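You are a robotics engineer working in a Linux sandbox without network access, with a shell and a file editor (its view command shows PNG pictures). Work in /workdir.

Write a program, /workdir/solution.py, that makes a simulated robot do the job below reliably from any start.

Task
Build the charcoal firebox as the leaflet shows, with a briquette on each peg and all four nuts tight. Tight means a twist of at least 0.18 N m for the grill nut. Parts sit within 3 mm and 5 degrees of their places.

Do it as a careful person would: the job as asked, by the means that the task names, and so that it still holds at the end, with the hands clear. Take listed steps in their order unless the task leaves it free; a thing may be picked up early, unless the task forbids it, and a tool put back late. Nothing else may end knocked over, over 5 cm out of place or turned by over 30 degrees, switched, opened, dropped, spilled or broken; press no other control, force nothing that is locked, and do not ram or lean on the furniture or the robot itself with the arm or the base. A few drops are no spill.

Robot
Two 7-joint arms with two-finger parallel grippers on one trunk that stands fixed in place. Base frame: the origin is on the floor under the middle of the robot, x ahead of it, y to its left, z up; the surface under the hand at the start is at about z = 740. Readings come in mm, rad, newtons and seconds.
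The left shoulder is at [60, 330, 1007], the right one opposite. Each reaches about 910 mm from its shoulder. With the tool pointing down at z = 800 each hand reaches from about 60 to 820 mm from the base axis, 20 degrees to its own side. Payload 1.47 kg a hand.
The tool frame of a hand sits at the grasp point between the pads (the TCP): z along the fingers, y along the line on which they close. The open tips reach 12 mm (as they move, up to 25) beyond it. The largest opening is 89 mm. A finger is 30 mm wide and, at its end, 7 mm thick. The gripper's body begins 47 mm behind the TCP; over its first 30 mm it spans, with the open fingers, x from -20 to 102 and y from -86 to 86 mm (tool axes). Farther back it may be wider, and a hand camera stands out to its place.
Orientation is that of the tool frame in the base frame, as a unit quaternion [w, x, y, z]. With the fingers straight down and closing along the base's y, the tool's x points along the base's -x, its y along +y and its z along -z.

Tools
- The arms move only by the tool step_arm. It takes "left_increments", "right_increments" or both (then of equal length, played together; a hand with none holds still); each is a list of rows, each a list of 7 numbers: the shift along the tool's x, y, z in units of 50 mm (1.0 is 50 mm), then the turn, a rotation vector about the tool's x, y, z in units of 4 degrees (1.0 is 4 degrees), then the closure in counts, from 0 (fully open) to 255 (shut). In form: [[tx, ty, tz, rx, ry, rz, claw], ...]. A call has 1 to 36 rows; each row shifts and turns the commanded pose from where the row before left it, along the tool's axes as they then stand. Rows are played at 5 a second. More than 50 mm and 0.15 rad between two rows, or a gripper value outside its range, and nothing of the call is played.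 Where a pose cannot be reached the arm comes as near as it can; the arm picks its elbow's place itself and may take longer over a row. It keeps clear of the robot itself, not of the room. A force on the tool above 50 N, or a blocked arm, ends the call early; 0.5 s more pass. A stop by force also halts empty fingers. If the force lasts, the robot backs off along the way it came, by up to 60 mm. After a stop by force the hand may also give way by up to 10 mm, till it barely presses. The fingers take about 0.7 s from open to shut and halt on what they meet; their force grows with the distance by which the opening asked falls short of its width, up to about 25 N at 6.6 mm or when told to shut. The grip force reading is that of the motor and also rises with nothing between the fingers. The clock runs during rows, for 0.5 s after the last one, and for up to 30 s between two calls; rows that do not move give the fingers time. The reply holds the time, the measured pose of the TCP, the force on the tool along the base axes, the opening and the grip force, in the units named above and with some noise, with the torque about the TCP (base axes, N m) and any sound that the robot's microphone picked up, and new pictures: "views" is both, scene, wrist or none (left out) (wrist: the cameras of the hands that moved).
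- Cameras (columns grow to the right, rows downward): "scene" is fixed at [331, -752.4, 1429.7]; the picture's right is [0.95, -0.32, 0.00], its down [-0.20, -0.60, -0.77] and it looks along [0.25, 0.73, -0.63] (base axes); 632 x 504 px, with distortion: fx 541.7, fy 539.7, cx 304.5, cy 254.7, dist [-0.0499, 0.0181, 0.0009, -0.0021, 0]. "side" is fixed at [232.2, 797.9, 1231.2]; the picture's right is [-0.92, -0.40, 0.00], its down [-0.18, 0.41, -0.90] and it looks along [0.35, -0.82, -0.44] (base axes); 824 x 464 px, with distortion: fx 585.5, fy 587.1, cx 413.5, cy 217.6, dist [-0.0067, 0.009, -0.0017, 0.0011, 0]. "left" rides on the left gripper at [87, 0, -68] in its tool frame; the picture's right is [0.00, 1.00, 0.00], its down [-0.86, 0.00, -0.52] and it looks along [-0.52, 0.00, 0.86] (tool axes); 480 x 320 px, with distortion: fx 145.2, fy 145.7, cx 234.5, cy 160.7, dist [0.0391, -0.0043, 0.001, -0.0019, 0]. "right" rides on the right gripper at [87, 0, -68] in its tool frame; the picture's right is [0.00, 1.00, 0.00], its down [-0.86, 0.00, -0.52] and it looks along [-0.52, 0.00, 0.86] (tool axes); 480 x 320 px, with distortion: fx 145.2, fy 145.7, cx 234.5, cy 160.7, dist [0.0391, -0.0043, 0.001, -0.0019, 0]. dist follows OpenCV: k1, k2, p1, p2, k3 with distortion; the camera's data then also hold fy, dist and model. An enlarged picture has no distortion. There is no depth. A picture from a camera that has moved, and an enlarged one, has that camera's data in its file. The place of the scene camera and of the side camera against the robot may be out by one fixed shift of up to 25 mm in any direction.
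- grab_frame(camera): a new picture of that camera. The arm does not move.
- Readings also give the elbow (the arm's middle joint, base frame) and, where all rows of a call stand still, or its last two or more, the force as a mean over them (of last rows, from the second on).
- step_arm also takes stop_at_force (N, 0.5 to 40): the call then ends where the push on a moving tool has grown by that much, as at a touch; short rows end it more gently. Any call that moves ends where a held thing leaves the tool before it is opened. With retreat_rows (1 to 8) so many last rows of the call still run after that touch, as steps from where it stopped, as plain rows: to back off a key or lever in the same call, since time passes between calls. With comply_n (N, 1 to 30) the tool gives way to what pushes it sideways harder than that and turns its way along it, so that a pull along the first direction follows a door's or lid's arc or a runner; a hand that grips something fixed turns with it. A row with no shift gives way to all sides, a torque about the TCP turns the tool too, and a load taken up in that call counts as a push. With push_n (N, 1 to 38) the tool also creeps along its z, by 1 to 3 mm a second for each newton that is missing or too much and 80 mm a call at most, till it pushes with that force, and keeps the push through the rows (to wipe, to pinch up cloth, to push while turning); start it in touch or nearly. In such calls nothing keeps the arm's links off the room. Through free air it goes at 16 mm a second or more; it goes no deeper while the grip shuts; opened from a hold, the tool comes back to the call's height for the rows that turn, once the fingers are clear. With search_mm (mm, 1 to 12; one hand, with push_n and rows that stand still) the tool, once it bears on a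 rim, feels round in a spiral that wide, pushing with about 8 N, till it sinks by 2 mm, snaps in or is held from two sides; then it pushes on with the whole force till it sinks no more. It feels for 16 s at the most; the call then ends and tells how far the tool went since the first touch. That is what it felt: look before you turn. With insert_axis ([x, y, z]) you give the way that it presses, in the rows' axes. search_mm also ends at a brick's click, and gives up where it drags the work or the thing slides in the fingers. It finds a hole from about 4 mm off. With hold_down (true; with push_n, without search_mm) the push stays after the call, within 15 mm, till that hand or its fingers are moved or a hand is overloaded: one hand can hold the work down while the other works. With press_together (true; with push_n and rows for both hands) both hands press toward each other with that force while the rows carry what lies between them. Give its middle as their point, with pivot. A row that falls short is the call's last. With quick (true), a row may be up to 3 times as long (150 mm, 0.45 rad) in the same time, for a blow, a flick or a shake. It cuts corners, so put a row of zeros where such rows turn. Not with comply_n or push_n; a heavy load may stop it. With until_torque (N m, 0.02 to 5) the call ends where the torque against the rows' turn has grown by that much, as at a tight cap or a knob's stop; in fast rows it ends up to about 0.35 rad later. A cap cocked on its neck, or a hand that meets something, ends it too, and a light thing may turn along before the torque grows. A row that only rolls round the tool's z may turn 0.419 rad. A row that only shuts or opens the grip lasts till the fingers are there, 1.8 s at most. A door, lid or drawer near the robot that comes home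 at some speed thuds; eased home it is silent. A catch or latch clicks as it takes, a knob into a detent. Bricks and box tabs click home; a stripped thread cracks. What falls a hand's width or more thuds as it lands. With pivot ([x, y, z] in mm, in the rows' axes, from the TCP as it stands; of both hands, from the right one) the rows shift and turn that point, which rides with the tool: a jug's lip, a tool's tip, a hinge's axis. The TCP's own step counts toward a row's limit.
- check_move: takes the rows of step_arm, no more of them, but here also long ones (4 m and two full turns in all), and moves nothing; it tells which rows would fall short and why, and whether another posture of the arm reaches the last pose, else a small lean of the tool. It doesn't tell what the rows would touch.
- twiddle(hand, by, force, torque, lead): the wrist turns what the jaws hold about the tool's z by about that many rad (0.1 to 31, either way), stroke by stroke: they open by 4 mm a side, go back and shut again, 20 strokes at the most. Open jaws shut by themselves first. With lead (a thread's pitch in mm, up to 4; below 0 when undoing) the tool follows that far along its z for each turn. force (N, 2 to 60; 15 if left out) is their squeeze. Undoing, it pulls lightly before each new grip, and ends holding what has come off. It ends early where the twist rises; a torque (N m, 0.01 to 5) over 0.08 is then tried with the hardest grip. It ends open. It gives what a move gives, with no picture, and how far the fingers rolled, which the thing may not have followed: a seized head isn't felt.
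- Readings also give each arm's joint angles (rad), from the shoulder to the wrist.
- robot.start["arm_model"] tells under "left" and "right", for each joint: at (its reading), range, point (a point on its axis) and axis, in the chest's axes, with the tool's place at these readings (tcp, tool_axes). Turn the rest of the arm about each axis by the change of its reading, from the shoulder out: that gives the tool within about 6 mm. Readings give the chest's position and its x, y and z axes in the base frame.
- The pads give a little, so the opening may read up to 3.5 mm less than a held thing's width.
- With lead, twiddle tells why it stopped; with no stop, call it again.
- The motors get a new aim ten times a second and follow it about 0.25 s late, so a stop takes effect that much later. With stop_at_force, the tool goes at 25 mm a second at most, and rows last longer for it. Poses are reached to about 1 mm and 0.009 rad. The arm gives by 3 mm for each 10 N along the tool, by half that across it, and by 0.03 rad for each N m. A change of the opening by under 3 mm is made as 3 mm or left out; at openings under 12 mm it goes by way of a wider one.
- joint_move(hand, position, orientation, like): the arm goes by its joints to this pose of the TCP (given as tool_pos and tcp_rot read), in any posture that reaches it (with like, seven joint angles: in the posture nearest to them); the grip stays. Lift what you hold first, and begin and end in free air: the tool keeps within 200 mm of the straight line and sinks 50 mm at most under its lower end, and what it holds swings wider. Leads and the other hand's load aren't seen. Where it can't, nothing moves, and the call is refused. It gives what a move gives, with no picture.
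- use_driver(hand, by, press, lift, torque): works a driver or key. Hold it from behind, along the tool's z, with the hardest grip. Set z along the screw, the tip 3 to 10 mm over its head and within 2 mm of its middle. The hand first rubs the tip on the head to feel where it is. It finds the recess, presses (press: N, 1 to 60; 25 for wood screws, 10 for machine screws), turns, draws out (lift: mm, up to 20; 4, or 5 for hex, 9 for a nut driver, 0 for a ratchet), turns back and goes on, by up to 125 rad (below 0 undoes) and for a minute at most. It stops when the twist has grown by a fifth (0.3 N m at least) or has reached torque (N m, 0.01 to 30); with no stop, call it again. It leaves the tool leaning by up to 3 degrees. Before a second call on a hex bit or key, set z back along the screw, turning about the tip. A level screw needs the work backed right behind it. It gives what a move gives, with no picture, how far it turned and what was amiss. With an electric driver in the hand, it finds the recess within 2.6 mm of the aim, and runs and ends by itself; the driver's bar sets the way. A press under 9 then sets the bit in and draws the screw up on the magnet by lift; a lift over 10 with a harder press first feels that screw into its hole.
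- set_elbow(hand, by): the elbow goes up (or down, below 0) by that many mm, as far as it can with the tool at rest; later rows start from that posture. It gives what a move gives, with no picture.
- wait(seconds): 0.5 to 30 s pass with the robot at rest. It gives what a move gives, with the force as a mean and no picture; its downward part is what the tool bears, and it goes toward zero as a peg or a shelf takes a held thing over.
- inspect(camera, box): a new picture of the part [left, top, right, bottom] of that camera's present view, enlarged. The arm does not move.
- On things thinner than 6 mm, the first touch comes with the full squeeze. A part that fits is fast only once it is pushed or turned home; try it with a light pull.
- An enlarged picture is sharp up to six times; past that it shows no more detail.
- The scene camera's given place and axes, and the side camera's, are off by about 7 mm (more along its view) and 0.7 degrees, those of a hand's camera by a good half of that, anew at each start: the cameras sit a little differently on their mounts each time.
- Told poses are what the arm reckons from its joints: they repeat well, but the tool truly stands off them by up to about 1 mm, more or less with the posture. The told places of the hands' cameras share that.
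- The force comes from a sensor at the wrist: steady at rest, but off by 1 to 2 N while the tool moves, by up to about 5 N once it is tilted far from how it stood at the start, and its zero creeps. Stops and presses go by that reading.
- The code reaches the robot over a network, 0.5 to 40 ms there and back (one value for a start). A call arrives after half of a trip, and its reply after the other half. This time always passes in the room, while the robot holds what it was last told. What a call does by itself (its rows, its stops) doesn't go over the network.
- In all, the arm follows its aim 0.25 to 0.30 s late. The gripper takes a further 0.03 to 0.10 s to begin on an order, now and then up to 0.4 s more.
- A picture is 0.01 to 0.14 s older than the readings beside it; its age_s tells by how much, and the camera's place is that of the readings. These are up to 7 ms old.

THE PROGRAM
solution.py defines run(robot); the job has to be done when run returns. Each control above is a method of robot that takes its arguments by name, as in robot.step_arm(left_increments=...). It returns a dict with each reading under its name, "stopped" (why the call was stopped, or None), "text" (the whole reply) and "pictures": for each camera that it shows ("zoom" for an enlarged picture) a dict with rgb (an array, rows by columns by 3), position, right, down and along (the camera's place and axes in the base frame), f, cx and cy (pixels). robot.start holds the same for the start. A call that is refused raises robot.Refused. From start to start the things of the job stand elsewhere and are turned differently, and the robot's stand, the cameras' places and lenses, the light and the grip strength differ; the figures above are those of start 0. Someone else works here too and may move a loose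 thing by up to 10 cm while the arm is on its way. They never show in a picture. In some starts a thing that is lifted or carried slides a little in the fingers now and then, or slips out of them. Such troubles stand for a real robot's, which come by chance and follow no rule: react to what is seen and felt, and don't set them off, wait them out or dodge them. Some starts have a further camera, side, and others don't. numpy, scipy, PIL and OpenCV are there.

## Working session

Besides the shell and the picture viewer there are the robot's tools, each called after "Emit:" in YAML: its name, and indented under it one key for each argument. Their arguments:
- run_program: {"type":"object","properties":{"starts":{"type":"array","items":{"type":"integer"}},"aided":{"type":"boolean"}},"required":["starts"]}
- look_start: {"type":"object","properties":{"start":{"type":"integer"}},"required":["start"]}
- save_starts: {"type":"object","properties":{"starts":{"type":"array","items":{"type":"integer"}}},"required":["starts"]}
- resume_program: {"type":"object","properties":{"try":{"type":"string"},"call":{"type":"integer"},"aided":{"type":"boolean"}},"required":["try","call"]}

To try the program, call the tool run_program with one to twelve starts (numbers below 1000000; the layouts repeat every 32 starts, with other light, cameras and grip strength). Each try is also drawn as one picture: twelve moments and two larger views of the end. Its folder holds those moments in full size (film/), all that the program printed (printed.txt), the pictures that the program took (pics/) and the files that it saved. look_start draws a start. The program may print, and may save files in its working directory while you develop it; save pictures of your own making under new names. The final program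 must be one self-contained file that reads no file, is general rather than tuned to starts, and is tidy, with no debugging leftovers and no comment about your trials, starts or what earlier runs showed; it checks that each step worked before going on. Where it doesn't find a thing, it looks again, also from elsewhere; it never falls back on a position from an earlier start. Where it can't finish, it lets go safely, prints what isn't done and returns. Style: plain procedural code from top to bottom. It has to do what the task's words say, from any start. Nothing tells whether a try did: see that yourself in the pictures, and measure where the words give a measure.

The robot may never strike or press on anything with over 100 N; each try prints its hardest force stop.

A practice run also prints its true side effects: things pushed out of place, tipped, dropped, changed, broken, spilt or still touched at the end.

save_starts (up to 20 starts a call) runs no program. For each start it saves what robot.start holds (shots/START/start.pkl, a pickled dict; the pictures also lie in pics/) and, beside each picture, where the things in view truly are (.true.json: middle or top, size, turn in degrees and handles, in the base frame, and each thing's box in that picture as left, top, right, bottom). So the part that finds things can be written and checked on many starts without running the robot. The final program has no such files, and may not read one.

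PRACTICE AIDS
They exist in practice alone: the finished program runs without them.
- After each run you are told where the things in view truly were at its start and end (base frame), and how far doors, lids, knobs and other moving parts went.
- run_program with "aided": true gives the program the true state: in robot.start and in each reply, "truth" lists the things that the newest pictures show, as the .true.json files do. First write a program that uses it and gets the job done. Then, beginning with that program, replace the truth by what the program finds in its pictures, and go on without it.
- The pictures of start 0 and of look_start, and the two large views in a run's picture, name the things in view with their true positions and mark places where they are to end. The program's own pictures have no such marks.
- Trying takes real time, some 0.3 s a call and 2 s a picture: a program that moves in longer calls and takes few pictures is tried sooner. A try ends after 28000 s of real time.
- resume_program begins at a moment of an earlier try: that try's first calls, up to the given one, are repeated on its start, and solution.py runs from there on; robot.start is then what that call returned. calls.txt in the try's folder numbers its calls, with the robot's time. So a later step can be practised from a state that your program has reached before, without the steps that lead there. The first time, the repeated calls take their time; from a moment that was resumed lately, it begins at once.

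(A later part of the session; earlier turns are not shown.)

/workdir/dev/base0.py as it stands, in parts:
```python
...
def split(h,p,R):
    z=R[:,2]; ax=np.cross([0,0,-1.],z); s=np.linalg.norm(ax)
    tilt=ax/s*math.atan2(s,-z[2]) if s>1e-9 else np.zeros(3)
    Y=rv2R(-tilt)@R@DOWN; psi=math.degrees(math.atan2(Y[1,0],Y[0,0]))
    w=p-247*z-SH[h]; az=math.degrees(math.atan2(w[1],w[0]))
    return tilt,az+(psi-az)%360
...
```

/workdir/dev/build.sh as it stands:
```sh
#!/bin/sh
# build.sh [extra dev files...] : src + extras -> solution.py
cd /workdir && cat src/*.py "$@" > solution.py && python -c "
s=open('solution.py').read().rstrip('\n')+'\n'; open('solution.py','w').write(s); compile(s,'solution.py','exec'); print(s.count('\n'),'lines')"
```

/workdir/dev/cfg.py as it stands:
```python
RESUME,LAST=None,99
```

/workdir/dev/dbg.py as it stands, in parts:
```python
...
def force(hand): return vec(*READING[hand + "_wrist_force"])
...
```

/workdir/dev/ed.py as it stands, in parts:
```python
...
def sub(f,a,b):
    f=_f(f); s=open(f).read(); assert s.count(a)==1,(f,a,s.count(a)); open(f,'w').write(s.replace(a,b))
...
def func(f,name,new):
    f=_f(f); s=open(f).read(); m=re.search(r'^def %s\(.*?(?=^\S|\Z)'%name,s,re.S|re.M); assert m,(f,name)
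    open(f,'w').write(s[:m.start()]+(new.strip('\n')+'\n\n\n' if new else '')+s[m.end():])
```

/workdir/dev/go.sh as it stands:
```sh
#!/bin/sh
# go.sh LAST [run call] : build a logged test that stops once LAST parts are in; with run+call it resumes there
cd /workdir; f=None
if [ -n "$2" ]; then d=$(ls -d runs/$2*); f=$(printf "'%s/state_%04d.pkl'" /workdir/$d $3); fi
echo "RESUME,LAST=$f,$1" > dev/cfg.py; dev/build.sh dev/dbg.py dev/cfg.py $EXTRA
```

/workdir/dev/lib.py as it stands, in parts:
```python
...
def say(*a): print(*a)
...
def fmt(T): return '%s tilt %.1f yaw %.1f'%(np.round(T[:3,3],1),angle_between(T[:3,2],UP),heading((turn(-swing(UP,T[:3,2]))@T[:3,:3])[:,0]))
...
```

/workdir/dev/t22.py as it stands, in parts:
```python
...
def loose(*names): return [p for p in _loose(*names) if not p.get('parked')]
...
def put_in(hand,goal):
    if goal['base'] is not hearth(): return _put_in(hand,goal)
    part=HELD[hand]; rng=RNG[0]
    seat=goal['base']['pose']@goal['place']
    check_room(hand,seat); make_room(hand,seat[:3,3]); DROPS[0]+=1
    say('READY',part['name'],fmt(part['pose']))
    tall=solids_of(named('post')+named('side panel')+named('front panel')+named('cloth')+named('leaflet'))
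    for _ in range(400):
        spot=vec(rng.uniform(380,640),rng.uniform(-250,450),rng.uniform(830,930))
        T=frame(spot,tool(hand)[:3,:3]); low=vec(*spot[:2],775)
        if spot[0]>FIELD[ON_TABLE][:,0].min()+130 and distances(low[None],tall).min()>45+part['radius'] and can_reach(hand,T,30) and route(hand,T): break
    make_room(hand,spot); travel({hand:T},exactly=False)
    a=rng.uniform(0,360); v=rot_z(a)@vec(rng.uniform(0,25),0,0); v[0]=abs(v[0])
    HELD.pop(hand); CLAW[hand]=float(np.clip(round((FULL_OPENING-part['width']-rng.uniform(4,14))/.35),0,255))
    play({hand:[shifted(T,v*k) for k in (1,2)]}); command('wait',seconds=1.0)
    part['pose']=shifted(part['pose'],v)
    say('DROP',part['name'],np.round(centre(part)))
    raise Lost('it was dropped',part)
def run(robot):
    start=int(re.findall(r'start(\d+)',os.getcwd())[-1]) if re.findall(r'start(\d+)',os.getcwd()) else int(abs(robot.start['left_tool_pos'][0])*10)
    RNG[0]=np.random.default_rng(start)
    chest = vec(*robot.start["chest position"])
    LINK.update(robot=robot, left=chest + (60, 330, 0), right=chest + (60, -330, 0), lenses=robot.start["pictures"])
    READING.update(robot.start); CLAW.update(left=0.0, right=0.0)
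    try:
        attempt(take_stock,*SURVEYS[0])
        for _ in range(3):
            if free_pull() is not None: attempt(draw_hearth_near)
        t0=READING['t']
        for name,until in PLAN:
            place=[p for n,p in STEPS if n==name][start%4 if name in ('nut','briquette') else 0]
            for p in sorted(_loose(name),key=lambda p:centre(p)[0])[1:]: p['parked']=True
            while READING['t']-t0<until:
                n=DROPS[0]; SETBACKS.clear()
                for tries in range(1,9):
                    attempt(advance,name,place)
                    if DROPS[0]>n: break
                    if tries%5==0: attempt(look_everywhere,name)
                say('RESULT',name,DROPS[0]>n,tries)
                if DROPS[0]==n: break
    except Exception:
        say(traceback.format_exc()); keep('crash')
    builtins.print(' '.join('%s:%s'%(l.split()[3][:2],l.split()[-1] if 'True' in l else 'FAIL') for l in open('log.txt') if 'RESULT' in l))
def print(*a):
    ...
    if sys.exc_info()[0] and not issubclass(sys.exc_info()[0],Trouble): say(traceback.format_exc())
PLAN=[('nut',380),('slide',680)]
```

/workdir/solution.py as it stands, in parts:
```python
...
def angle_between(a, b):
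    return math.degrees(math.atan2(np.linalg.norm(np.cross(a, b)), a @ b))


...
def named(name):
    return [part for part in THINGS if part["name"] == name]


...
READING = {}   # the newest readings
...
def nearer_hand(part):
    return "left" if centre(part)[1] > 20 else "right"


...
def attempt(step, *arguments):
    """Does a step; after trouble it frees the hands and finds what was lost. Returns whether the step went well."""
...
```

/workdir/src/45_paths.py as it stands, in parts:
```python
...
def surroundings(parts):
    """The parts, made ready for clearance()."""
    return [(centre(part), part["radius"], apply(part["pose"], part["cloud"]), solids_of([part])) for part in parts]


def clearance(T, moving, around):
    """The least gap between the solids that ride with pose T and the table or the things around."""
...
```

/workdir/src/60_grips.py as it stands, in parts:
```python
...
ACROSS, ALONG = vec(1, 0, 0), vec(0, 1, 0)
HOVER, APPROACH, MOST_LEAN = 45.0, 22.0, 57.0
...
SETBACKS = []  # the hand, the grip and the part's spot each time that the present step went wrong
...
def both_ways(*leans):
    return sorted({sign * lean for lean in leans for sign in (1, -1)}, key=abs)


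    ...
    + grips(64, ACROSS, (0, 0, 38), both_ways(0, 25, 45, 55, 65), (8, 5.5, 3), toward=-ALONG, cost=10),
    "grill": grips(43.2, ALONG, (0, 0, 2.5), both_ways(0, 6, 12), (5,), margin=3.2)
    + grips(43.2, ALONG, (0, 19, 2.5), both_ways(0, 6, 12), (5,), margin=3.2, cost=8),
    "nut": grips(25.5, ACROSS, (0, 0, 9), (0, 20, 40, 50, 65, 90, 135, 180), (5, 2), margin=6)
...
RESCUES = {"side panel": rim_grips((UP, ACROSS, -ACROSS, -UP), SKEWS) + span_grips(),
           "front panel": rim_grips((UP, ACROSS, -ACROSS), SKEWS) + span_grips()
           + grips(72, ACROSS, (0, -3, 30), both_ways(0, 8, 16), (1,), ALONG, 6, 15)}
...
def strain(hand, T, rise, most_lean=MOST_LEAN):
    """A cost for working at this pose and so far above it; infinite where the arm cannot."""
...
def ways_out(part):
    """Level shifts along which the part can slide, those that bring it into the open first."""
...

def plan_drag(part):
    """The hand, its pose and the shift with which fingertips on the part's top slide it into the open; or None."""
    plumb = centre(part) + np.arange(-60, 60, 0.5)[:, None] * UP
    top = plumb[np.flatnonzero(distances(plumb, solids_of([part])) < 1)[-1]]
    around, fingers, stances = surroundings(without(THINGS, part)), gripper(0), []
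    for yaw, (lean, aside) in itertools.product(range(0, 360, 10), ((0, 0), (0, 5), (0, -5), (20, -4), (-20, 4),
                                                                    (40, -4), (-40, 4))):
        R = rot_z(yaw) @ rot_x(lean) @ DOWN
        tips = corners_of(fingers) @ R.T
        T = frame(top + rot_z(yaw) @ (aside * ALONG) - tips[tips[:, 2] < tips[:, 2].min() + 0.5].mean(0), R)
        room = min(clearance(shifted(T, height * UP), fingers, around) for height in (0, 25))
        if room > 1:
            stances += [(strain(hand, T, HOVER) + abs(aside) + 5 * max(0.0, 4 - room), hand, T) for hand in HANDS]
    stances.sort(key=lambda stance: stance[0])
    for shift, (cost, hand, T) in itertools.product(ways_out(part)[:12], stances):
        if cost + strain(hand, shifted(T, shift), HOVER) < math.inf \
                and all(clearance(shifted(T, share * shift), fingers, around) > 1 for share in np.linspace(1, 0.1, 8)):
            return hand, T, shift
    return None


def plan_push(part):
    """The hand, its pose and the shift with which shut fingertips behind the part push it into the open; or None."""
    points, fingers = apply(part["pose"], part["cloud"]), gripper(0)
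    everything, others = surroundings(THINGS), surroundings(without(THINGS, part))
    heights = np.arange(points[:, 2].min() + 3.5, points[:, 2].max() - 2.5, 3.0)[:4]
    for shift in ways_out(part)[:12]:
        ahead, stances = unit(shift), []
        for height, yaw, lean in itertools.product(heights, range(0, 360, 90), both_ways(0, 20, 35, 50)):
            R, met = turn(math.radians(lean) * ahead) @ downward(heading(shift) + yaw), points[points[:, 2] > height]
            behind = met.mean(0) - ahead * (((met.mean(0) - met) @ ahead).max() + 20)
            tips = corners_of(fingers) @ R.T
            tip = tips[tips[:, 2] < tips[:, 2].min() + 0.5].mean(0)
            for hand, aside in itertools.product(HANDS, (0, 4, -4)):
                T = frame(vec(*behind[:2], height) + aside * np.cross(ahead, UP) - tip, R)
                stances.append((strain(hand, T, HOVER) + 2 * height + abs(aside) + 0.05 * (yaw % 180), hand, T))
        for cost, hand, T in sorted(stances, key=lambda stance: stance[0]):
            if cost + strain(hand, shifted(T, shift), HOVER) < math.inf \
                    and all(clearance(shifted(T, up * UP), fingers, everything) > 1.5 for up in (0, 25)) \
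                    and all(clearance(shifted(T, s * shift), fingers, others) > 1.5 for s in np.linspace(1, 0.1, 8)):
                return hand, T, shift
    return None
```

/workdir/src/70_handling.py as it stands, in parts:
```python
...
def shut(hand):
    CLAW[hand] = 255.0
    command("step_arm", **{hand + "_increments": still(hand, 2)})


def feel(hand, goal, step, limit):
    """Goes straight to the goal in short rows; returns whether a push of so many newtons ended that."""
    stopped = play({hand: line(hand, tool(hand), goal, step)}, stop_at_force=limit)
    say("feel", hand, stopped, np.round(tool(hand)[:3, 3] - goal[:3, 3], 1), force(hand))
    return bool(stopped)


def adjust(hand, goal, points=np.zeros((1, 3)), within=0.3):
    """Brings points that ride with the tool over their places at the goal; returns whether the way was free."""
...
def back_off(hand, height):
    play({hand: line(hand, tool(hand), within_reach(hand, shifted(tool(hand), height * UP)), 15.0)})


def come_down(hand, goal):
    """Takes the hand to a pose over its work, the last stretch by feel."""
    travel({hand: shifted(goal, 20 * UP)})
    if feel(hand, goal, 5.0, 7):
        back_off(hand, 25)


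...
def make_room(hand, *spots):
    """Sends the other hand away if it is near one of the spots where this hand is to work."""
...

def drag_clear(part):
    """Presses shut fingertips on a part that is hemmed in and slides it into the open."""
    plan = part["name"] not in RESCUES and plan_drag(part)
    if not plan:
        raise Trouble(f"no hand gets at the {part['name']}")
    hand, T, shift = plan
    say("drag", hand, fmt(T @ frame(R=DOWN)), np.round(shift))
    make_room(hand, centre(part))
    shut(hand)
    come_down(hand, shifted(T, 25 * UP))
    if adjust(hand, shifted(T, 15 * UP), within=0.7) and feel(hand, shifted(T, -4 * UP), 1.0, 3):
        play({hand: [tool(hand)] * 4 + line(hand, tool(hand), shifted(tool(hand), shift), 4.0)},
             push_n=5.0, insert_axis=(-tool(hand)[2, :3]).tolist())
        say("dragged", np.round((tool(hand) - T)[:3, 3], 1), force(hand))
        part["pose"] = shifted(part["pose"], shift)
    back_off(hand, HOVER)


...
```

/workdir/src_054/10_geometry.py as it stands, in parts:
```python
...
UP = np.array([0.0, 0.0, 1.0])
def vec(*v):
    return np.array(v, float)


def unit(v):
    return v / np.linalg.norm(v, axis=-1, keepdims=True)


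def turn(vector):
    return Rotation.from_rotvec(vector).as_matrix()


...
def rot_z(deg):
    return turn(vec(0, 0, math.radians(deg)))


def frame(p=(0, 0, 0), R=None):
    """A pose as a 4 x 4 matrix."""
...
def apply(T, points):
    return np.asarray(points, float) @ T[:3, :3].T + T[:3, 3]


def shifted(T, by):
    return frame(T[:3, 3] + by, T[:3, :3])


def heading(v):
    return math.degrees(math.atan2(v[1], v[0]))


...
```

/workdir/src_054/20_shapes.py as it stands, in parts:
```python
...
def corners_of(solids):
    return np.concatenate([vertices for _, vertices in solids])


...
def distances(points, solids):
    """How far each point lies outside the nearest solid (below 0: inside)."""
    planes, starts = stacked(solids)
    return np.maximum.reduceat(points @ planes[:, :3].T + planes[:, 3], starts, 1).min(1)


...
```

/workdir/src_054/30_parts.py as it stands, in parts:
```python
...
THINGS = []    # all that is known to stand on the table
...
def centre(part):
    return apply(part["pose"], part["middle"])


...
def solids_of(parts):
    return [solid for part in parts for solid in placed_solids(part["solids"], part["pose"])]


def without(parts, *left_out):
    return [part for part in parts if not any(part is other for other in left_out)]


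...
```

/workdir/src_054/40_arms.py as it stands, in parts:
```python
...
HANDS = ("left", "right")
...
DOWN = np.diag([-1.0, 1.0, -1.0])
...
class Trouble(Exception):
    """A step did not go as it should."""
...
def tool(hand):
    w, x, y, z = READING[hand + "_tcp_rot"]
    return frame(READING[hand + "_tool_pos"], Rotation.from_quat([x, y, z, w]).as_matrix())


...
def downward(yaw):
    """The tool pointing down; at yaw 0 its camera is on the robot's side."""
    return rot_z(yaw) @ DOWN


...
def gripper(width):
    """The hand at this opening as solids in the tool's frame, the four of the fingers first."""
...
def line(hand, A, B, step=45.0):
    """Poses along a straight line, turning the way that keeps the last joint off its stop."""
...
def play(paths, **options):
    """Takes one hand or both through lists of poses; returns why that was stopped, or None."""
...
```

```bash
cd /workdir && cut -c1-190 runs/040_start96/log.txt | grep -v "refine\|there\|near \|find " | head -60; ls runs/040_start96 | head -30
```

```text
  55   95.3 TEXT right hand out of reach, approached as far as the arm can: row 1
  55   95.3 elbow right [-0.211, -0.623, -0.328, 2.442, -0.197, 1.307, -0.424]
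  58  100.9 TEXT right hand out of reach, approached as far as the arm can: row 1
  58  100.9 elbow right [-0.616, -0.108, 1.909, 2.386, -0.703, 0.614, 1.897]
  60  108.9 reposture right [-0.122, -0.648, -0.396, 2.442, -0.244, 1.312, -0.386]
  65  124.0 feel right None [-0.6  0.3  0.6] [ 0.   0.3 -0.3]
  65  124.0 adjust [ -4.34  -0.41 -17.57] 4.34 [ 0.1  -3.67  0.14]
  66  125.4 feel right None [ 0.2 -0.6  0.5] [ 0.3 -0.1  0. ]
  66  125.4 adjust [-0.24  0.59 -0.47] 0.59 [ 0.06  0.05 -0.26]
  67  128.8 feel right stopped in row 14 (right hand): the force on the tool changed by as much as was asked; the commanded pose now lies on the row's line, as far along as the tool got [-0.
  67  128.8 TRIAL 0 6 3.0 4 0.3 down [740.92, 746.95]
  68  130.6 pushed [741.51, 747.16] [-1.6 -0.3  4.4] [-0.01, 0.22, 0.01]
  70  133.9 level [742.28, 742.53] [-0.2 -0.2  2.4] [0.02, 0.08, 0.0] 88.8
  71  135.2 pressed [740.86, 740.36] [-2.8 -2.3  8.9] [-0.03, 0.37, 0.08]
  74  137.9 closed 86.7 4.9 [742.03, 741.78] [-2.1 -0.8  8.7] [-0.02, 0.35, 0.02]
  76  140.4 lifted 84.8 [0. 0. 0.]
  77  143.8 feel right stopped in row 14 (right hand): the force on the tool changed by as much as was asked; the commanded pose now lies on the row's line, as far along as the tool got [0.3
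  86  159.2 feel right None [0.3 0.7 0.7] [0.  0.1 0.1]
  86  159.2 adjust [ -5.27  -0.79 -17.61] 5.27 [ 0.52 -4.24 -0.14]
  87  160.5 feel right None [-0.2  0.6  0.1] [ 0.4 -0.4 -0.2]
  87  160.5 adjust [ 0.23 -0.59 -0.11] 0.59 [-0.12 -0.11  0.25]
  88  164.0 feel right stopped in row 15 (right hand): the force on the tool changed by as much as was asked; the commanded pose now lies on the row's line, as far along as the tool got [-0.
  88  164.0 TRIAL 0 6 3.0 4 0.3 down [740.88, 746.78]
  89  165.8 pushed [741.08, 747.6] [-1.7  0.3  2.6] [-0.01, 0.12, -0.03]
  91  169.0 level [742.58, 741.83] [-0.1 -0.3  0.9] [0.01, 0.03, 0.0] 88.8
  92  170.4 pressed [739.42, 738.8] [-1.7 -6.1 21.9] [-0.26, 0.28, -0.08]
  95  173.6 closed 83.2 12.5 [740.34, 742.48] [ 4.2 -1.8 21.7] [-0.27, -0.48, -0.06]
 104  191.4 feel right None [-0.5  0.7 -0.1] [-0.2 -0.1  0. ]
 104  191.4 adjust [ -4.44  -0.86 -16.82] 4.44 [ 0.11 -4.   -0.18]
 105  192.7 feel right None [ 0.2 -0.4  0.1] [ 0.  -0.1  0.1]
 105  192.7 adjust [-0.24  0.44 -0.12] 0.44 [ 0.21 -0.27  0.07]
 106  196.3 feel right stopped in row 16 (right hand): the force on the tool changed by as much as was asked; the commanded pose now lies on the row's line, as far along as the tool got [-0.
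 106  196.3 TRIAL 0 6 3.0 4 0.3 down [740.9, 747.18]
 107  198.1 pushed [740.98, 746.88] [-2.  -0.2  3.4] [-0.04, 0.19, -0.04]
 109  201.3 level [742.47, 742.34] [ 0.1 -0.3  1. ] [0.01, 0.02, 0.01] 88.8
 110  202.1 raised [742.51, 742.51] [-0.1  0.1  0.3]
 113  204.2 closed 86.1 0.7 [743.77, 743.64] [-0.2 -0.1  0.3] [0.04, 0.02, -0.01]
 115  206.6 lifted 86.1 [ 0.2  0.2 -0.1]
 116  210.6 feel right stopped in row 16 (right hand): the force on the tool changed by as much as was asked; the commanded pose now lies on the row's line, as far along as the tool got [-0.
 125  226.2 feel right None [0.7 0.4 0.5] [-0.2  0.1  0.2]
 125  226.2 adjust [ -5.68  -0.5  -17.42] 5.68 [ 0.09 -3.84  0.01]
 126  227.6 feel right None [-0.6  0.  -0.6] [ 0.  -0.4  0.1]
 126  227.6 adjust [ 0.62 -0.    0.58] 0.62 [-0.12 -0.11  0.  ]
 127  231.0 feel right stopped in row 14 (right hand): the force on the tool changed by as much as was asked; the commanded pose now lies on the row's line, as far along as the tool got [0.6
 127  231.0 TRIAL 0 6 3.0 4 0.3 down [741.12, 747.15]
 128  232.7 pushed [740.75, 746.52] [-1.4  0.5  2.3] [-0.03, 0.08, -0.04]
 130  236.0 level [742.67, 742.54] [-0.6 -0.4  1.6] [0.0, 0.05, 0.02] 88.8
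 131  237.3 pressed [740.99, 740.62] [-2.8 -1.2 10.5] [-0.09, 0.32, -0.01]
 134  240.6 closed 0.0 21.7 [753.93, 754.69] [-5.5 -1.1 21.2] [-0.07, 0.08, -0.01]
calls.txt
film
film.png
log.txt
pics
printed.txt
solution.py
x0073.jpg
x0094.jpg
x0112.jpg
x0133.jpg
```

```bash
cd /workdir && python - <<'E'
import sys; sys.path.insert(0,'dev')
from ed import *
func('60','plan_push','''def plan_push(part):
    """The hand, its pose and the shift with which fingertips behind the part push it into the open; or None."""
    points, fingers = apply(part["pose"], part["cloud"]), gripper(0)
    everything, others = surroundings(THINGS), surroundings(without(THINGS, part))
    heights, near = np.arange(points[:, 2].min() + 3.5, points[:, 2].max() - 2.5, 3.0)[:4], solids_of(THINGS)

    def behind(ahead, height):
        met = points[points[:, 2] > height]
        return vec(*(met.mean(0) - ahead * (((met.mean(0) - met) @ ahead).max() + 20))[:2], height)

    for shift in [s for s in ways_out(part) if distances(behind(unit(s), heights[-1] + 4)[None], near)[0] > 4][:24]:
        ahead, stances = unit(shift), []
        for height, yaw, lean in itertools.product(heights, range(0, 360, 90), both_ways(0, 20, 35, 50)):
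            R = turn(math.radians(lean) * ahead) @ downward(heading(shift) + yaw)
            T = frame(behind(ahead, height) - lowest_tip(fingers, R), R)
            for hand, aside in itertools.product(HANDS, (0, 4, -4)):
                stance = shifted(T, aside * np.cross(ahead, UP))
                stances.append((strain(hand, stance, HOVER) + 2 * height + abs(aside) + yaw % 180 / 20, hand, stance))
        for cost, hand, T in sorted(stances, key=lambda stance: stance[0]):
            if cost < math.inf and strain(hand, shifted(T, shift), HOVER) < math.inf \\
                    and all(clearance(shifted(T, up * UP), fingers, everything) > 1.5 for up in (0, 25)) \\
                    and all(clearance(shifted(T, s * shift), fingers, others) > 1.5 for s in np.linspace(1, 0.1, 8)):
                return hand, T, shift
    return None
''')
sub('60','''def plan_drag(part):''','''def lowest_tip(fingers, R):
    """Where the fingers, turned by R, reach lowest, from the TCP."""
    tips = corners_of(fingers) @ R.T
    return tips[tips[:, 2] < tips[:, 2].min() + 0.5].mean(0)


def plan_drag(part):''')
sub('60','''        tips = corners_of(fingers) @ R.T
        T = frame(top + rot_z(yaw) @ (aside * ALONG) - tips[tips[:, 2] < tips[:, 2].min() + 0.5].mean(0), R)''','''        T = frame(top + rot_z(yaw) @ (aside * ALONG) - lowest_tip(fingers, R), R)''')
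sub('60','''both_ways(0, 6, 12), (5,), margin=3.2)
''','''both_ways(0, 6, 12), (5, 1.4), margin=3.2)
''')
func('70','drag_clear','''def work_free(part):
    """Slides a part that is hemmed in into the open with shut fingertips: by turns from behind and from above."""
    planners = [] if part["name"] in RESCUES else [plan_push, plan_drag][::-1 if len(SETBACKS) % 2 else 1]
    for planner in planners:
        plan = planner(part)
        if plan:
            break
    else:
        raise Trouble(f"no hand gets at the {part['name']}")
    hand, T, shift = plan
    say("free", planner.__name__, hand, fmt(T @ frame(R=DOWN)), np.round(shift))
    SETBACKS.append((hand, None, centre(part)))
    make_room(hand, centre(part))
    shut(hand)
    come_down(hand, shifted(T, 25 * UP))
    if adjust(hand, shifted(T, 15 * UP), within=0.7):
        if planner is plan_push and not feel(hand, T, 2.0, 4):
            feel(hand, shifted(T, shift), 4.0, 7)
        elif planner is plan_drag and feel(hand, shifted(T, -4 * UP), 1.0, 3):
            play({hand: [tool(hand)] * 4 + line(hand, tool(hand), shifted(tool(hand), shift), 4.0)},
                 push_n=5.0, insert_axis=(-tool(hand)[2, :3]).tolist())
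        say("freed", np.round((tool(hand) - T)[:3, 3], 1), force(hand))
        part["pose"] = shifted(part["pose"], (tool(hand) - T)[:3, 3] * (1, 1, 0))
    back_off(hand, HOVER)
''')
sub('85','drag_clear(part)','work_free(part)')
E
grep -n "def ways_out" -A14 src/60_grips.py | head -20; cd dev; (OMP_NUM_THREADS=1 OPENBLAS_NUM_THREADS=1 timeout 2400 python t_mc.py nut 72 > /tmp/mc_nut.txt 2>&1 &) ; sleep 400; cut -c1-420 /tmp/mc_nut.txt | head -1;  grep -v dragpush /tmp/mc_nut.txt | cut -c1-200
```

```text
270:def ways_out(part):
271-    """Level shifts along which the part can slide, those that bring it into the open first."""
272-    points, ways = apply(part["pose"], part["cloud"]), []
273-    walls = [solid for solid in solids_of(without(THINGS, part)) if solid[1][:, 2].max() > points[:, 2].min() + 3]
274-    at_first = min(0.0, distances(points, walls).min())
275-    for azimuth, length in itertools.product(range(0, 360, 10), (45, 80, 120)):
276-        shift = rot_z(azimuth) @ (length, 0, 0)
277-        room = [distances(points + share * shift, walls).min() for share in np.linspace(0.1, 1, length // 10)]
278-        if min(room) > at_first - 2 and (centre(part) + shift)[0] > FIELD[ON_TABLE][:, 0].min() + 80 + part["radius"]:
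279-            ways.append((0.1 * length - min(room[-1], 35) - 0.2 * min(np.mean(room), 35), shift))
280-    return [shift for _, shift in sorted(ways, key=lambda way: way[0])]
281-
282-
283-def lowest_tip(fingers, R):
284-    """Where the fingers, turned by R, reach lowest, from the TCP."""
[((0, 'NONE'), 1), ((0, 'direct'), 17), ((0, 'dragpush'), 6), ((90, 'NONE'), 1), ((90, 'any'), 3), ((90, 'direct'), 4), ((90, 'drag'), 6), ((90, 'dragpush'), 10), ((180, 'NONE'), 4), ((180, 'any'), 11), ((180, 'drag'), 2), ((180, 'dragpush'), 7)] 17.8
(0, 'NONE', 2.9, array([653., 230., 747.]), array([-47.,  89.,   0.]), None)
(180, 'drag', 16.6, array([635.,   9., 747.]), array([-11., 100.,   0.]), None)
(180, 'NONE', 8.2, array([644., 163., 747.]), array([-30.,  89.,   0.]), None)
(180, 'NONE', 12.6, array([623.,  61., 747.]), array([-60.,  89.,   0.]), None)
(90, 'drag', 16.9, array([652.,   7., 753.]), array([ 74., 102.,   0.]), None)
(90, 'drag', 11.2, array([628., -63., 753.]), array([-3., 90.,  0.]), None)
(180, 'NONE', 7.2, array([652., 135., 747.]), array([48., 90.,  0.]), None)
(180, 'NONE', 6.1, array([612., -87., 747.]), array([44., 89.,  0.]), None)
(180, 'drag', 10.7, array([630., -64., 747.]), array([65., 93.,  0.]), None)
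(90, 'drag', 10.6, array([611., 122., 753.]), array([-48.,  91.,   0.]), None)
(90, 'drag', 12.7, array([666.,  53., 753.]), array([ 71., 108.,   0.]), None)
(90, 'drag', 7.3, array([625., -87., 753.]), array([21., 89.,  0.]), None)
(90, 'NONE', 7.6, array([654., 186., 753.]), array([-2., 91.,  0.]), None)
(90, 'drag', 17.8, array([637.,  79., 753.]), array([-29.,  99.,   0.]), None)
```

```bash
cd /workdir && python - <<'E'
s=open('dev/t22.py').read()
s=s.replace("""        t0=READING['t']
""","""        t0=READING['t']; PLAN=[('grill',620)] if start%2==0 else [('post',380),('grate',530),('ash pan',660)]
        for name in ('nut','nut','nut','slide')*(start%2==0):
            part=next(p for p in sorted(loose(name),key=lambda p:-centre(p)[0]) if not p.get('done')); part['done']=True
            hand=nearer_hand(part); attempt(examine,hand,part,None); SETBACKS.clear()
            c0=centre(part); R0=part['pose'][:3,:3].copy()
            ok=attempt(work_free,part); c1=centre(part)
            ok2=attempt(examine,hand,part,None)
            say('PUSHED',name,ok,ok2,'z',round(c0[2]),'tilt',round(angle_between(R0[:,2],UP)),'planned',np.round(c1-c0),'found',np.round(centre(part)-c0),'tilt',round(angle_between(part['pose'][:3,2],UP)))
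""").replace("PLAN=[('nut',380),('slide',680)]\n","").replace("start%4 if name in ('nut','briquette')","start%4 if name in ('nut','briquette','post')")
s=s.replace("tall=solids_of(named('post')+","tall=solids_of(without(named('post'),part)+")
s=s.replace("l.split()[3][:2]","l.split()[3][:4]")
open('dev/t24.py','w').write(s)
E
EXTRA=dev/t24.py dev/go.sh 99; python -c "import ast;ast.parse(open('/workdir/solution.py').read())"
```

```text
2649 lines
```

Emit:
run_program:
  starts: [120,121,122,123,124,125,126,127]

```text
start 120: the program ran to its end; ended at 723 s after 447 calls; force stops 0; side effects: fb grill was dropped, not set down; picture: runs/055_start120/film.png
truly, at the start (base frame, mm): cast iron hearth middle [597.0, 59.0, 755.0], turned -82.0 degrees; corner post middle [630.0, 205.0, 810.0], turned -90.0 degrees; corner post middle [692.0, 205.0, 810.0], turned -90.0 degrees; corner post middle [754.0, 205.0, 810.0], turned -90.0 degrees; corner post middle [816.0, 205.0, 810.0], turned -90.0 degrees; side panel middle [722.0, 355.0, 792.0], turned -90.0 degrees; side panel middle [770.0, 355.0, 792.0], turned -90.0 degrees; side panel middle [818.0, 355.0, 792.0], turned -90.0 degrees; front panel middle [671.0, 355.0, 792.0], turned -90.0 degrees; draft slide middle [565.0, 332.0, 752.0], turned -171.0 degrees; ash pan middle [565.0, -98.0, 756.0], turned 12.0 degrees; fire grate middle [586.0, -255.0, 766.0], turned -93.0 degrees; hex briquette middle [576.0, -354.0, 765.0], turned -57.0 degrees; hex briquette middle [643.0, -363.0, 763.0], turned -6.0 degrees; hex briquette middle [717.0, -286.0, 768.0], turned 114.0 degrees; hex briquette middle [785.0, -256.0, 768.0], turned -21.0 degrees
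truly, at the end (base frame, mm): cast iron hearth middle [548.0, 56.0, 755.0], turned -81.0 degrees; corner post middle [630.0, 205.0, 810.0], turned -90.0 degrees; corner post middle [692.0, 205.0, 810.0], turned -90.0 degrees; corner post middle [754.0, 205.0, 810.0], turned -90.0 degrees; corner post middle [816.0, 205.0, 810.0], turned -90.0 degrees; side panel middle [722.0, 355.0, 792.0], turned -90.0 degrees; side panel middle [770.0, 355.0, 792.0], turned -90.0 degrees; side panel middle [818.0, 355.0, 792.0], turned -90.0 degrees; front panel middle [671.0, 355.0, 792.0], turned -90.0 degrees; draft slide middle [532.0, 347.0, 747.0], turned -158.0 degrees; ash pan middle [559.0, -107.0, 756.0], turned 2.0 degrees; fire grate middle [586.0, -255.0, 766.0], turned -93.0 degrees; hex briquette middle [576.0, -354.0, 765.0], turned -57.0 degrees; hex briquette middle [643.0, -363.0, 763.0], turned -6.0 degrees; hex briquette middle [717.0, -286.0, 768.0], turned 114.0 degrees; hex briquette middle [785.0, -256.0, 768.0], turned -21.0 degrees
gril:1 gril:1 gril:1 gril:1 gril:1 gril:1 gril:1 gril:1 gril:3 gril:1 gril:1 gril:1

start 121: the program ran to its end; ended at 1051 s after 455 calls; force stops 0; side effects: none; picture: runs/055_start121/film.png
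truly, at the start (base frame, mm): cast iron hearth middle [615.0, 48.0, 755.0], turned -176.0 degrees; corner post middle [580.0, 205.0, 810.0], turned -90.0 degrees; corner post middle [642.0, 205.0, 810.0], turned -90.0 degrees; corner post middle [704.0, 205.0, 810.0], turned -90.0 degrees; corner post middle [766.0, 205.0, 810.0], turned -90.0 degrees; side panel middle [671.0, 355.0, 792.0], turned -90.0 degrees; side panel middle [719.0, 355.0, 792.0], turned -90.0 degrees; side panel middle [767.0, 355.0, 792.0], turned -90.0 degrees; front panel middle [621.0, 355.0, 792.0], turned -90.0 degrees; draft slide middle [465.0, 406.0, 747.0], turned -151.0 degrees; ash pan middle [507.0, -103.0, 756.0], turned -89.0 degrees; fire grate middle [495.0, -271.0, 766.0], turned 180.0 degrees; hex briquette middle [728.0, -260.0, 768.0], turned -23.0 degrees; hex briquette middle [589.0, -273.0, 768.0], turned 23.0 degrees; hex briquette middle [798.0, -370.0, 760.0], turned 94.0 degrees; hex briquette middle [666.0, -305.0, 768.0], turned 12.0 degrees
truly, at the end (base frame, mm): cast iron hearth middle [539.0, 46.0, 755.0], turned -174.0 degrees; corner post middle [601.0, -27.0, 774.0], turned -84.0 degrees; corner post middle [642.0, 205.0, 810.0], turned -90.0 degrees; corner post middle [704.0, 205.0, 810.0], turned -90.0 degrees; corner post middle [766.0, 205.0, 810.0], turned -90.0 degrees; side panel middle [672.0, 355.0, 792.0], turned -90.0 degrees; side panel middle [720.0, 355.0, 792.0], turned -90.0 degrees; side panel middle [768.0, 355.0, 792.0], turned -90.0 degrees; front panel middle [621.0, 355.0, 792.0], turned -90.0 degrees; draft slide middle [465.0, 406.0, 747.0], turned -151.0 degrees; ash pan middle [537.0, -270.0, 778.0], turned -95.0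 degrees; fire grate middle [497.0, 17.0, 784.0], turned 176.0 degrees; hex briquette middle [728.0, -262.0, 768.0], turned -22.0 degrees; hex briquette middle [589.0, -275.0, 768.0], turned 23.0 degrees; hex briquette middle [798.0, -370.0, 760.0], turned 94.0 degrees; hex briquette middle [667.0, -307.0, 768.0], turned 12.0 degrees
post:1 post:FAIL grat:1 ash:1 ash:FAIL

start 122: the program ran to its end; ended at 671 s after 365 calls; force stops 0; side effects: none; picture: runs/055_start122/film.png
truly, at the start (base frame, mm): cast iron hearth middle [520.0, 149.0, 755.0], turned -90.0 degrees; corner post middle [580.0, 305.0, 810.0], turned -90.0 degrees; corner post middle [642.0, 305.0, 810.0], turned -90.0 degrees; corner post middle [704.0, 305.0, 810.0], turned -90.0 degrees; corner post middle [766.0, 305.0, 810.0], turned -90.0 degrees; side panel middle [671.0, 455.0, 792.0], turned -90.0 degrees; side panel middle [719.0, 455.0, 792.0], turned -90.0 degrees; side panel middle [767.0, 455.0, 792.0], turned -90.0 degrees; front panel middle [621.0, 455.0, 792.0], turned -90.0 degrees; draft slide middle [398.0, 517.0, 744.0], turned -54.0 degrees; ash pan middle [537.0, -5.0, 756.0], turned -90.0 degrees; fire grate middle [537.0, -126.0, 766.0], turned -90.0 degrees; hex briquette middle [526.0, -208.0, 768.0], turned -143.0 degrees; hex briquette middle [686.0, -170.0, 768.0], turned 168.0 degrees; hex briquette middle [631.0, -166.0, 768.0], turned 89.0 degrees; hex briquette middle [731.0, -275.0, 760.0], turned -131.0 degrees
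truly, at the end (base frame, mm): cast iron hearth middle [520.0, 149.0, 755.0], turned -90.0 degrees; corner post middle [580.0, 305.0, 810.0], turned -90.0 degrees; corner post middle [642.0, 305.0, 810.0], turned -90.0 degrees; corner post middle [704.0, 305.0, 810.0], turned -90.0 degrees; corner post middle [766.0, 305.0, 810.0], turned -90.0 degrees; side panel middle [671.0, 455.0, 792.0], turned -90.0 degrees; side panel middle [719.0, 455.0, 792.0], turned -90.0 degrees; side panel middle [767.0, 455.0, 792.0], turned -90.0 degrees; front panel middle [621.0, 455.0, 792.0], turned -90.0 degrees; draft slide middle [410.0, 542.0, 744.0], turned -62.0 degrees; ash pan middle [537.0, -1.0, 756.0], turned -91.0 degrees; fire grate middle [537.0, -126.0, 766.0], turned -90.0 degrees; hex briquette middle [460.0, -215.0, 756.0], turned 152.0 degrees; hex briquette middle [686.0, -170.0, 768.0], turned 168.0 degrees; hex briquette middle [631.0, -166.0, 768.0], turned 89.0 degrees; hex briquette middle [731.0, -275.0, 760.0], turned -131.0 degrees
gril:1 gril:2 gril:8 gril:1 gril:1 gril:1

start 123: the program ran to its end; ended at 797 s after 316 calls; force stops 0; side effects: none; picture: runs/055_start123/film.png
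truly, at the start (base frame, mm): cast iron hearth middle [533.0, -46.0, 755.0], turned 176.0 degrees; corner post middle [580.0, 105.0, 810.0], turned -90.0 degrees; corner post middle [642.0, 105.0, 810.0], turned -90.0 degrees; corner post middle [704.0, 105.0, 810.0], turned -90.0 degrees; corner post middle [766.0, 105.0, 810.0], turned -90.0 degrees; side panel middle [672.0, 255.0, 792.0], turned -90.0 degrees; side panel middle [720.0, 255.0, 792.0], turned -90.0 degrees; side panel middle [768.0, 255.0, 792.0], turned -90.0 degrees; front panel middle [621.0, 255.0, 792.0], turned -90.0 degrees; draft slide middle [566.0, 368.0, 746.0], turned 42.0 degrees; ash pan middle [492.0, -195.0, 756.0], turned 78.0 degrees; fire grate middle [513.0, -322.0, 766.0], turned -94.0 degrees; hex briquette middle [497.0, -477.0, 756.0], turned 161.0 degrees; hex briquette middle [631.0, -463.0, 765.0], turned 125.0 degrees; hex briquette middle [658.0, -414.0, 768.0], turned 11.0 degrees; hex briquette middle [876.0, -415.0, 760.0], turned 113.0 degrees
truly, at the end (base frame, mm): cast iron hearth middle [533.0, -46.0, 755.0], turned 176.0 degrees; corner post middle [517.0, 55.0, 769.0], turned 14.0 degrees; corner post middle [642.0, 105.0, 810.0], turned -90.0 degrees; corner post middle [704.0, 105.0, 810.0], turned -90.0 degrees; corner post middle [766.0, 105.0, 810.0], turned -90.0 degrees; side panel middle [672.0, 255.0, 792.0], turned -90.0 degrees; side panel middle [720.0, 255.0, 792.0], turned -90.0 degrees; side panel middle [768.0, 255.0, 792.0], turned -90.0 degrees; front panel middle [621.0, 255.0, 792.0], turned -90.0 degrees; draft slide middle [566.0, 368.0, 745.0], turned 42.0 degrees; ash pan middle [492.0, -195.0, 756.0], turned 78.0 degrees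; fire grate middle [513.0, -322.0, 766.0], turned -94.0 degrees; hex briquette middle [497.0, -477.0, 756.0], turned 161.0 degrees; hex briquette middle [631.0, -463.0, 765.0], turned 125.0 degrees; hex briquette middle [658.0, -414.0, 768.0], turned 11.0 degrees; hex briquette middle [876.0, -415.0, 760.0], turned 113.0 degrees
post:1 post:2 post:2 post:1 post:1 post:FAIL

start 124: the program ran to its end; ended at 738 s after 461 calls; force stops 0; side effects: fb grill was dropped, not set down; picture: runs/055_start124/film.png
truly, at the start (base frame, mm): cast iron hearth middle [696.0, -2.0, 755.0], turned -88.0 degrees; corner post middle [630.0, 155.0, 810.0], turned -90.0 degrees; corner post middle [692.0, 155.0, 810.0], turned -90.0 degrees; corner post middle [754.0, 155.0, 810.0], turned -90.0 degrees; corner post middle [816.0, 155.0, 810.0], turned -90.0 degrees; side panel middle [722.0, 305.0, 792.0], turned -90.0 degrees; side panel middle [770.0, 305.0, 792.0], turned -90.0 degrees; side panel middle [817.0, 305.0, 792.0], turned -90.0 degrees; front panel middle [671.0, 305.0, 792.0], turned -90.0 degrees; draft slide middle [641.0, 456.0, 744.0], turned -25.0 degrees; ash pan middle [587.0, -155.0, 756.0], turned -90.0 degrees; fire grate middle [529.0, -280.0, 763.0], turned 119.0 degrees; hex briquette middle [652.0, -367.0, 768.0], turned 82.0 degrees; hex briquette middle [868.0, -305.0, 756.0], turned -63.0 degrees; hex briquette middle [772.0, -363.0, 768.0], turned 143.0 degrees; hex briquette middle [747.0, -427.0, 760.0], turned -53.0 degrees
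truly, at the end (base frame, mm): cast iron hearth middle [558.0, -7.0, 755.0], turned -85.0 degrees; corner post middle [630.0, 155.0, 810.0], turned -90.0 degrees; corner post middle [692.0, 155.0, 810.0], turned -90.0 degrees; corner post middle [754.0, 155.0, 810.0], turned -90.0 degrees; corner post middle [816.0, 155.0, 810.0], turned -90.0 degrees; side panel middle [722.0, 305.0, 792.0], turned -90.0 degrees; side panel middle [770.0, 305.0, 792.0], turned -90.0 degrees; side panel middle [818.0, 305.0, 792.0], turned -90.0 degrees; front panel middle [671.0, 305.0, 792.0], turned -90.0 degrees; draft slide middle [608.0, 473.0, 744.0], turned -30.0 degrees; ash pan middle [588.0, -155.0, 756.0], turned -90.0 degrees; fire grate middle [529.0, -280.0, 763.0], turned 119.0 degrees; hex briquette middle [652.0, -367.0, 768.0], turned 82.0 degrees; hex briquette middle [868.0, -305.0, 756.0], turned -63.0 degrees; hex briquette middle [772.0, -363.0, 768.0], turned 143.0 degrees; hex briquette middle [747.0, -427.0, 760.0], turned -53.0 degrees
gril:1 gril:1 gril:2 gril:1 gril:1 gril:1 gril:1 gril:1 gril:1 gril:1 gril:1 gril:1

start 125: the program ran to its end; ended at 808 s after 380 calls; force stops 0; side effects: none; picture: runs/055_start125/film.png
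truly, at the start (base frame, mm): cast iron hearth middle [613.0, 69.0, 755.0], turned -94.0 degrees; corner post middle [580.0, 205.0, 810.0], turned -90.0 degrees; corner post middle [642.0, 205.0, 810.0], turned -90.0 degrees; corner post middle [704.0, 205.0, 810.0], turned -90.0 degrees; corner post middle [766.0, 205.0, 810.0], turned -90.0 degrees; side panel middle [671.0, 355.0, 792.0], turned -90.0 degrees; side panel middle [719.0, 355.0, 792.0], turned -90.0 degrees; side panel middle [767.0, 355.0, 792.0], turned -90.0 degrees; front panel middle [621.0, 355.0, 792.0], turned -90.0 degrees; draft slide middle [450.0, 335.0, 744.0], turned -108.0 degrees; ash pan middle [520.0, -86.0, 756.0], turned 74.0 degrees; fire grate middle [522.0, -234.0, 766.0], turned 152.0 degrees; hex briquette middle [705.0, -275.0, 768.0], turned 109.0 degrees; hex briquette middle [607.0, -363.0, 765.0], turned -74.0 degrees; hex briquette middle [641.0, -257.0, 768.0], turned 74.0 degrees; hex briquette middle [818.0, -348.0, 756.0], turned -96.0 degrees
truly, at the end (base frame, mm): cast iron hearth middle [538.0, 74.0, 755.0], turned -93.0 degrees; corner post middle [601.0, -68.0, 759.0], turned 89.0 degrees; corner post middle [642.0, 205.0, 810.0], turned -90.0 degrees; corner post middle [704.0, 205.0, 810.0], turned -90.0 degrees; corner post middle [766.0, 205.0, 810.0], turned -90.0 degrees; side panel middle [671.0, 355.0, 792.0], turned -90.0 degrees; side panel middle [719.0, 355.0, 792.0], turned -90.0 degrees; side panel middle [767.0, 355.0, 792.0], turned -90.0 degrees; front panel middle [621.0, 355.0, 792.0], turned -90.0 degrees; draft slide middle [450.0, 335.0, 744.0], turned -108.0 degrees; ash pan middle [390.0, 399.0, 748.0], turned 72.0 degrees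; fire grate middle [522.0, -234.0, 766.0], turned 152.0 degrees; hex briquette middle [705.0, -275.0, 768.0], turned 109.0 degrees; hex briquette middle [607.0, -364.0, 764.0], turned -74.0 degrees; hex briquette middle [642.0, -257.0, 768.0], turned 74.0 degrees; hex briquette middle [818.0, -348.0, 756.0], turned -96.0 degrees
post:1 post:3 post:1 post:1 post:FAIL ash:1 ash:1

start 126: the program ran to its end; ended at 609 s after 349 calls; force stops 0; side effects: none; picture: runs/055_start126/film.png
truly, at the start (base frame, mm): cast iron hearth middle [542.0, 74.0, 755.0], turned 169.0 degrees; corner post middle [580.0, 205.0, 810.0], turned -90.0 degrees; corner post middle [642.0, 205.0, 810.0], turned -90.0 degrees; corner post middle [704.0, 205.0, 810.0], turned -90.0 degrees; corner post middle [766.0, 205.0, 810.0], turned -90.0 degrees; side panel middle [671.0, 355.0, 792.0], turned -90.0 degrees; side panel middle [719.0, 355.0, 792.0], turned -90.0 degrees; side panel middle [767.0, 355.0, 792.0], turned -90.0 degrees; front panel middle [621.0, 355.0, 792.0], turned -90.0 degrees; draft slide middle [422.0, 435.0, 744.0], turned -36.0 degrees; ash pan middle [480.0, -95.0, 756.0], turned -91.0 degrees; fire grate middle [533.0, -234.0, 766.0], turned -179.0 degrees; hex briquette middle [490.0, -377.0, 760.0], turned -79.0 degrees; hex briquette middle [580.0, -313.0, 768.0], turned -88.0 degrees; hex briquette middle [693.0, -315.0, 768.0], turned -23.0 degrees; hex briquette middle [755.0, -281.0, 768.0], turned 48.0 degrees
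truly, at the end (base frame, mm): cast iron hearth middle [542.0, 74.0, 755.0], turned 169.0 degrees; corner post middle [580.0, 205.0, 810.0], turned -90.0 degrees; corner post middle [642.0, 205.0, 810.0], turned -90.0 degrees; corner post middle [704.0, 205.0, 810.0], turned -90.0 degrees; corner post middle [766.0, 205.0, 810.0], turned -90.0 degrees; side panel middle [671.0, 355.0, 792.0], turned -90.0 degrees; side panel middle [719.0, 355.0, 792.0], turned -90.0 degrees; side panel middle [767.0, 355.0, 792.0], turned -90.0 degrees; front panel middle [620.0, 355.0, 792.0], turned -90.0 degrees; draft slide middle [405.0, 469.0, 744.0], turned -49.0 degrees; ash pan middle [480.0, -95.0, 756.0], turned -91.0 degrees; fire grate middle [534.0, -234.0, 766.0], turned -176.0 degrees; hex briquette middle [490.0, -377.0, 760.0], turned -79.0 degrees; hex briquette middle [580.0, -313.0, 768.0], turned -88.0 degrees; hex briquette middle [693.0, -315.0, 768.0], turned -23.0 degrees; hex briquette middle [755.0, -281.0, 768.0], turned 48.0 degrees
gril:1 gril:1 gril:1 gril:1 gril:1 gril:1 gril:FAIL

start 127: the program ran to its end; ended at 748 s after 258 calls; force stops 0; side effects: none; picture: runs/055_start127/film.png
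truly, at the start (base frame, mm): cast iron hearth middle [502.0, 40.0, 755.0], turned -87.0 degrees; corner post middle [580.0, 205.0, 810.0], turned -90.0 degrees; corner post middle [642.0, 205.0, 810.0], turned -90.0 degrees; corner post middle [704.0, 205.0, 810.0], turned -90.0 degrees; corner post middle [766.0, 205.0, 810.0], turned -90.0 degrees; side panel middle [672.0, 355.0, 792.0], turned -90.0 degrees; side panel middle [720.0, 355.0, 792.0], turned -90.0 degrees; side panel middle [768.0, 355.0, 792.0], turned -90.0 degrees; front panel middle [621.0, 355.0, 792.0], turned -90.0 degrees; draft slide middle [569.0, 483.0, 744.0], turned 178.0 degrees; ash pan middle [537.0, -105.0, 756.0], turned -90.0 degrees; fire grate middle [537.0, -226.0, 766.0], turned -90.0 degrees; hex briquette middle [799.0, -354.0, 764.0], turned -113.0 degrees; hex briquette middle [629.0, -258.0, 768.0], turned -6.0 degrees; hex briquette middle [561.0, -378.0, 760.0], turned 180.0 degrees; hex briquette middle [803.0, -259.0, 760.0], turned 115.0 degrees
truly, at the end (base frame, mm): cast iron hearth middle [502.0, 40.0, 755.0], turned -87.0 degrees; corner post middle [512.0, 197.0, 757.0], turned 161.0 degrees; corner post middle [642.0, 205.0, 810.0], turned -90.0 degrees; corner post middle [704.0, 205.0, 810.0], turned -90.0 degrees; corner post middle [766.0, 205.0, 810.0], turned -90.0 degrees; side panel middle [672.0, 355.0, 792.0], turned -90.0 degrees; side panel middle [720.0, 355.0, 792.0], turned -90.0 degrees; side panel middle [768.0, 355.0, 792.0], turned -90.0 degrees; front panel middle [621.0, 355.0, 792.0], turned -90.0 degrees; draft slide middle [569.0, 483.0, 744.0], turned 178.0 degrees; ash pan middle [606.0, 68.0, 763.0], turned -87.0 degrees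; fire grate middle [537.0, -226.0, 766.0], turned -90.0 degrees; hex briquette middle [799.0, -354.0, 764.0], turned -113.0 degrees; hex briquette middle [629.0, -258.0, 768.0], turned -6.0 degrees; hex briquette middle [561.0, -378.0, 760.0], turned 180.0 degrees; hex briquette middle [803.0, -259.0, 760.0], turned 115.0 degrees
post:1 post:1 post:1 post:FAIL ash:1 ash:1
```

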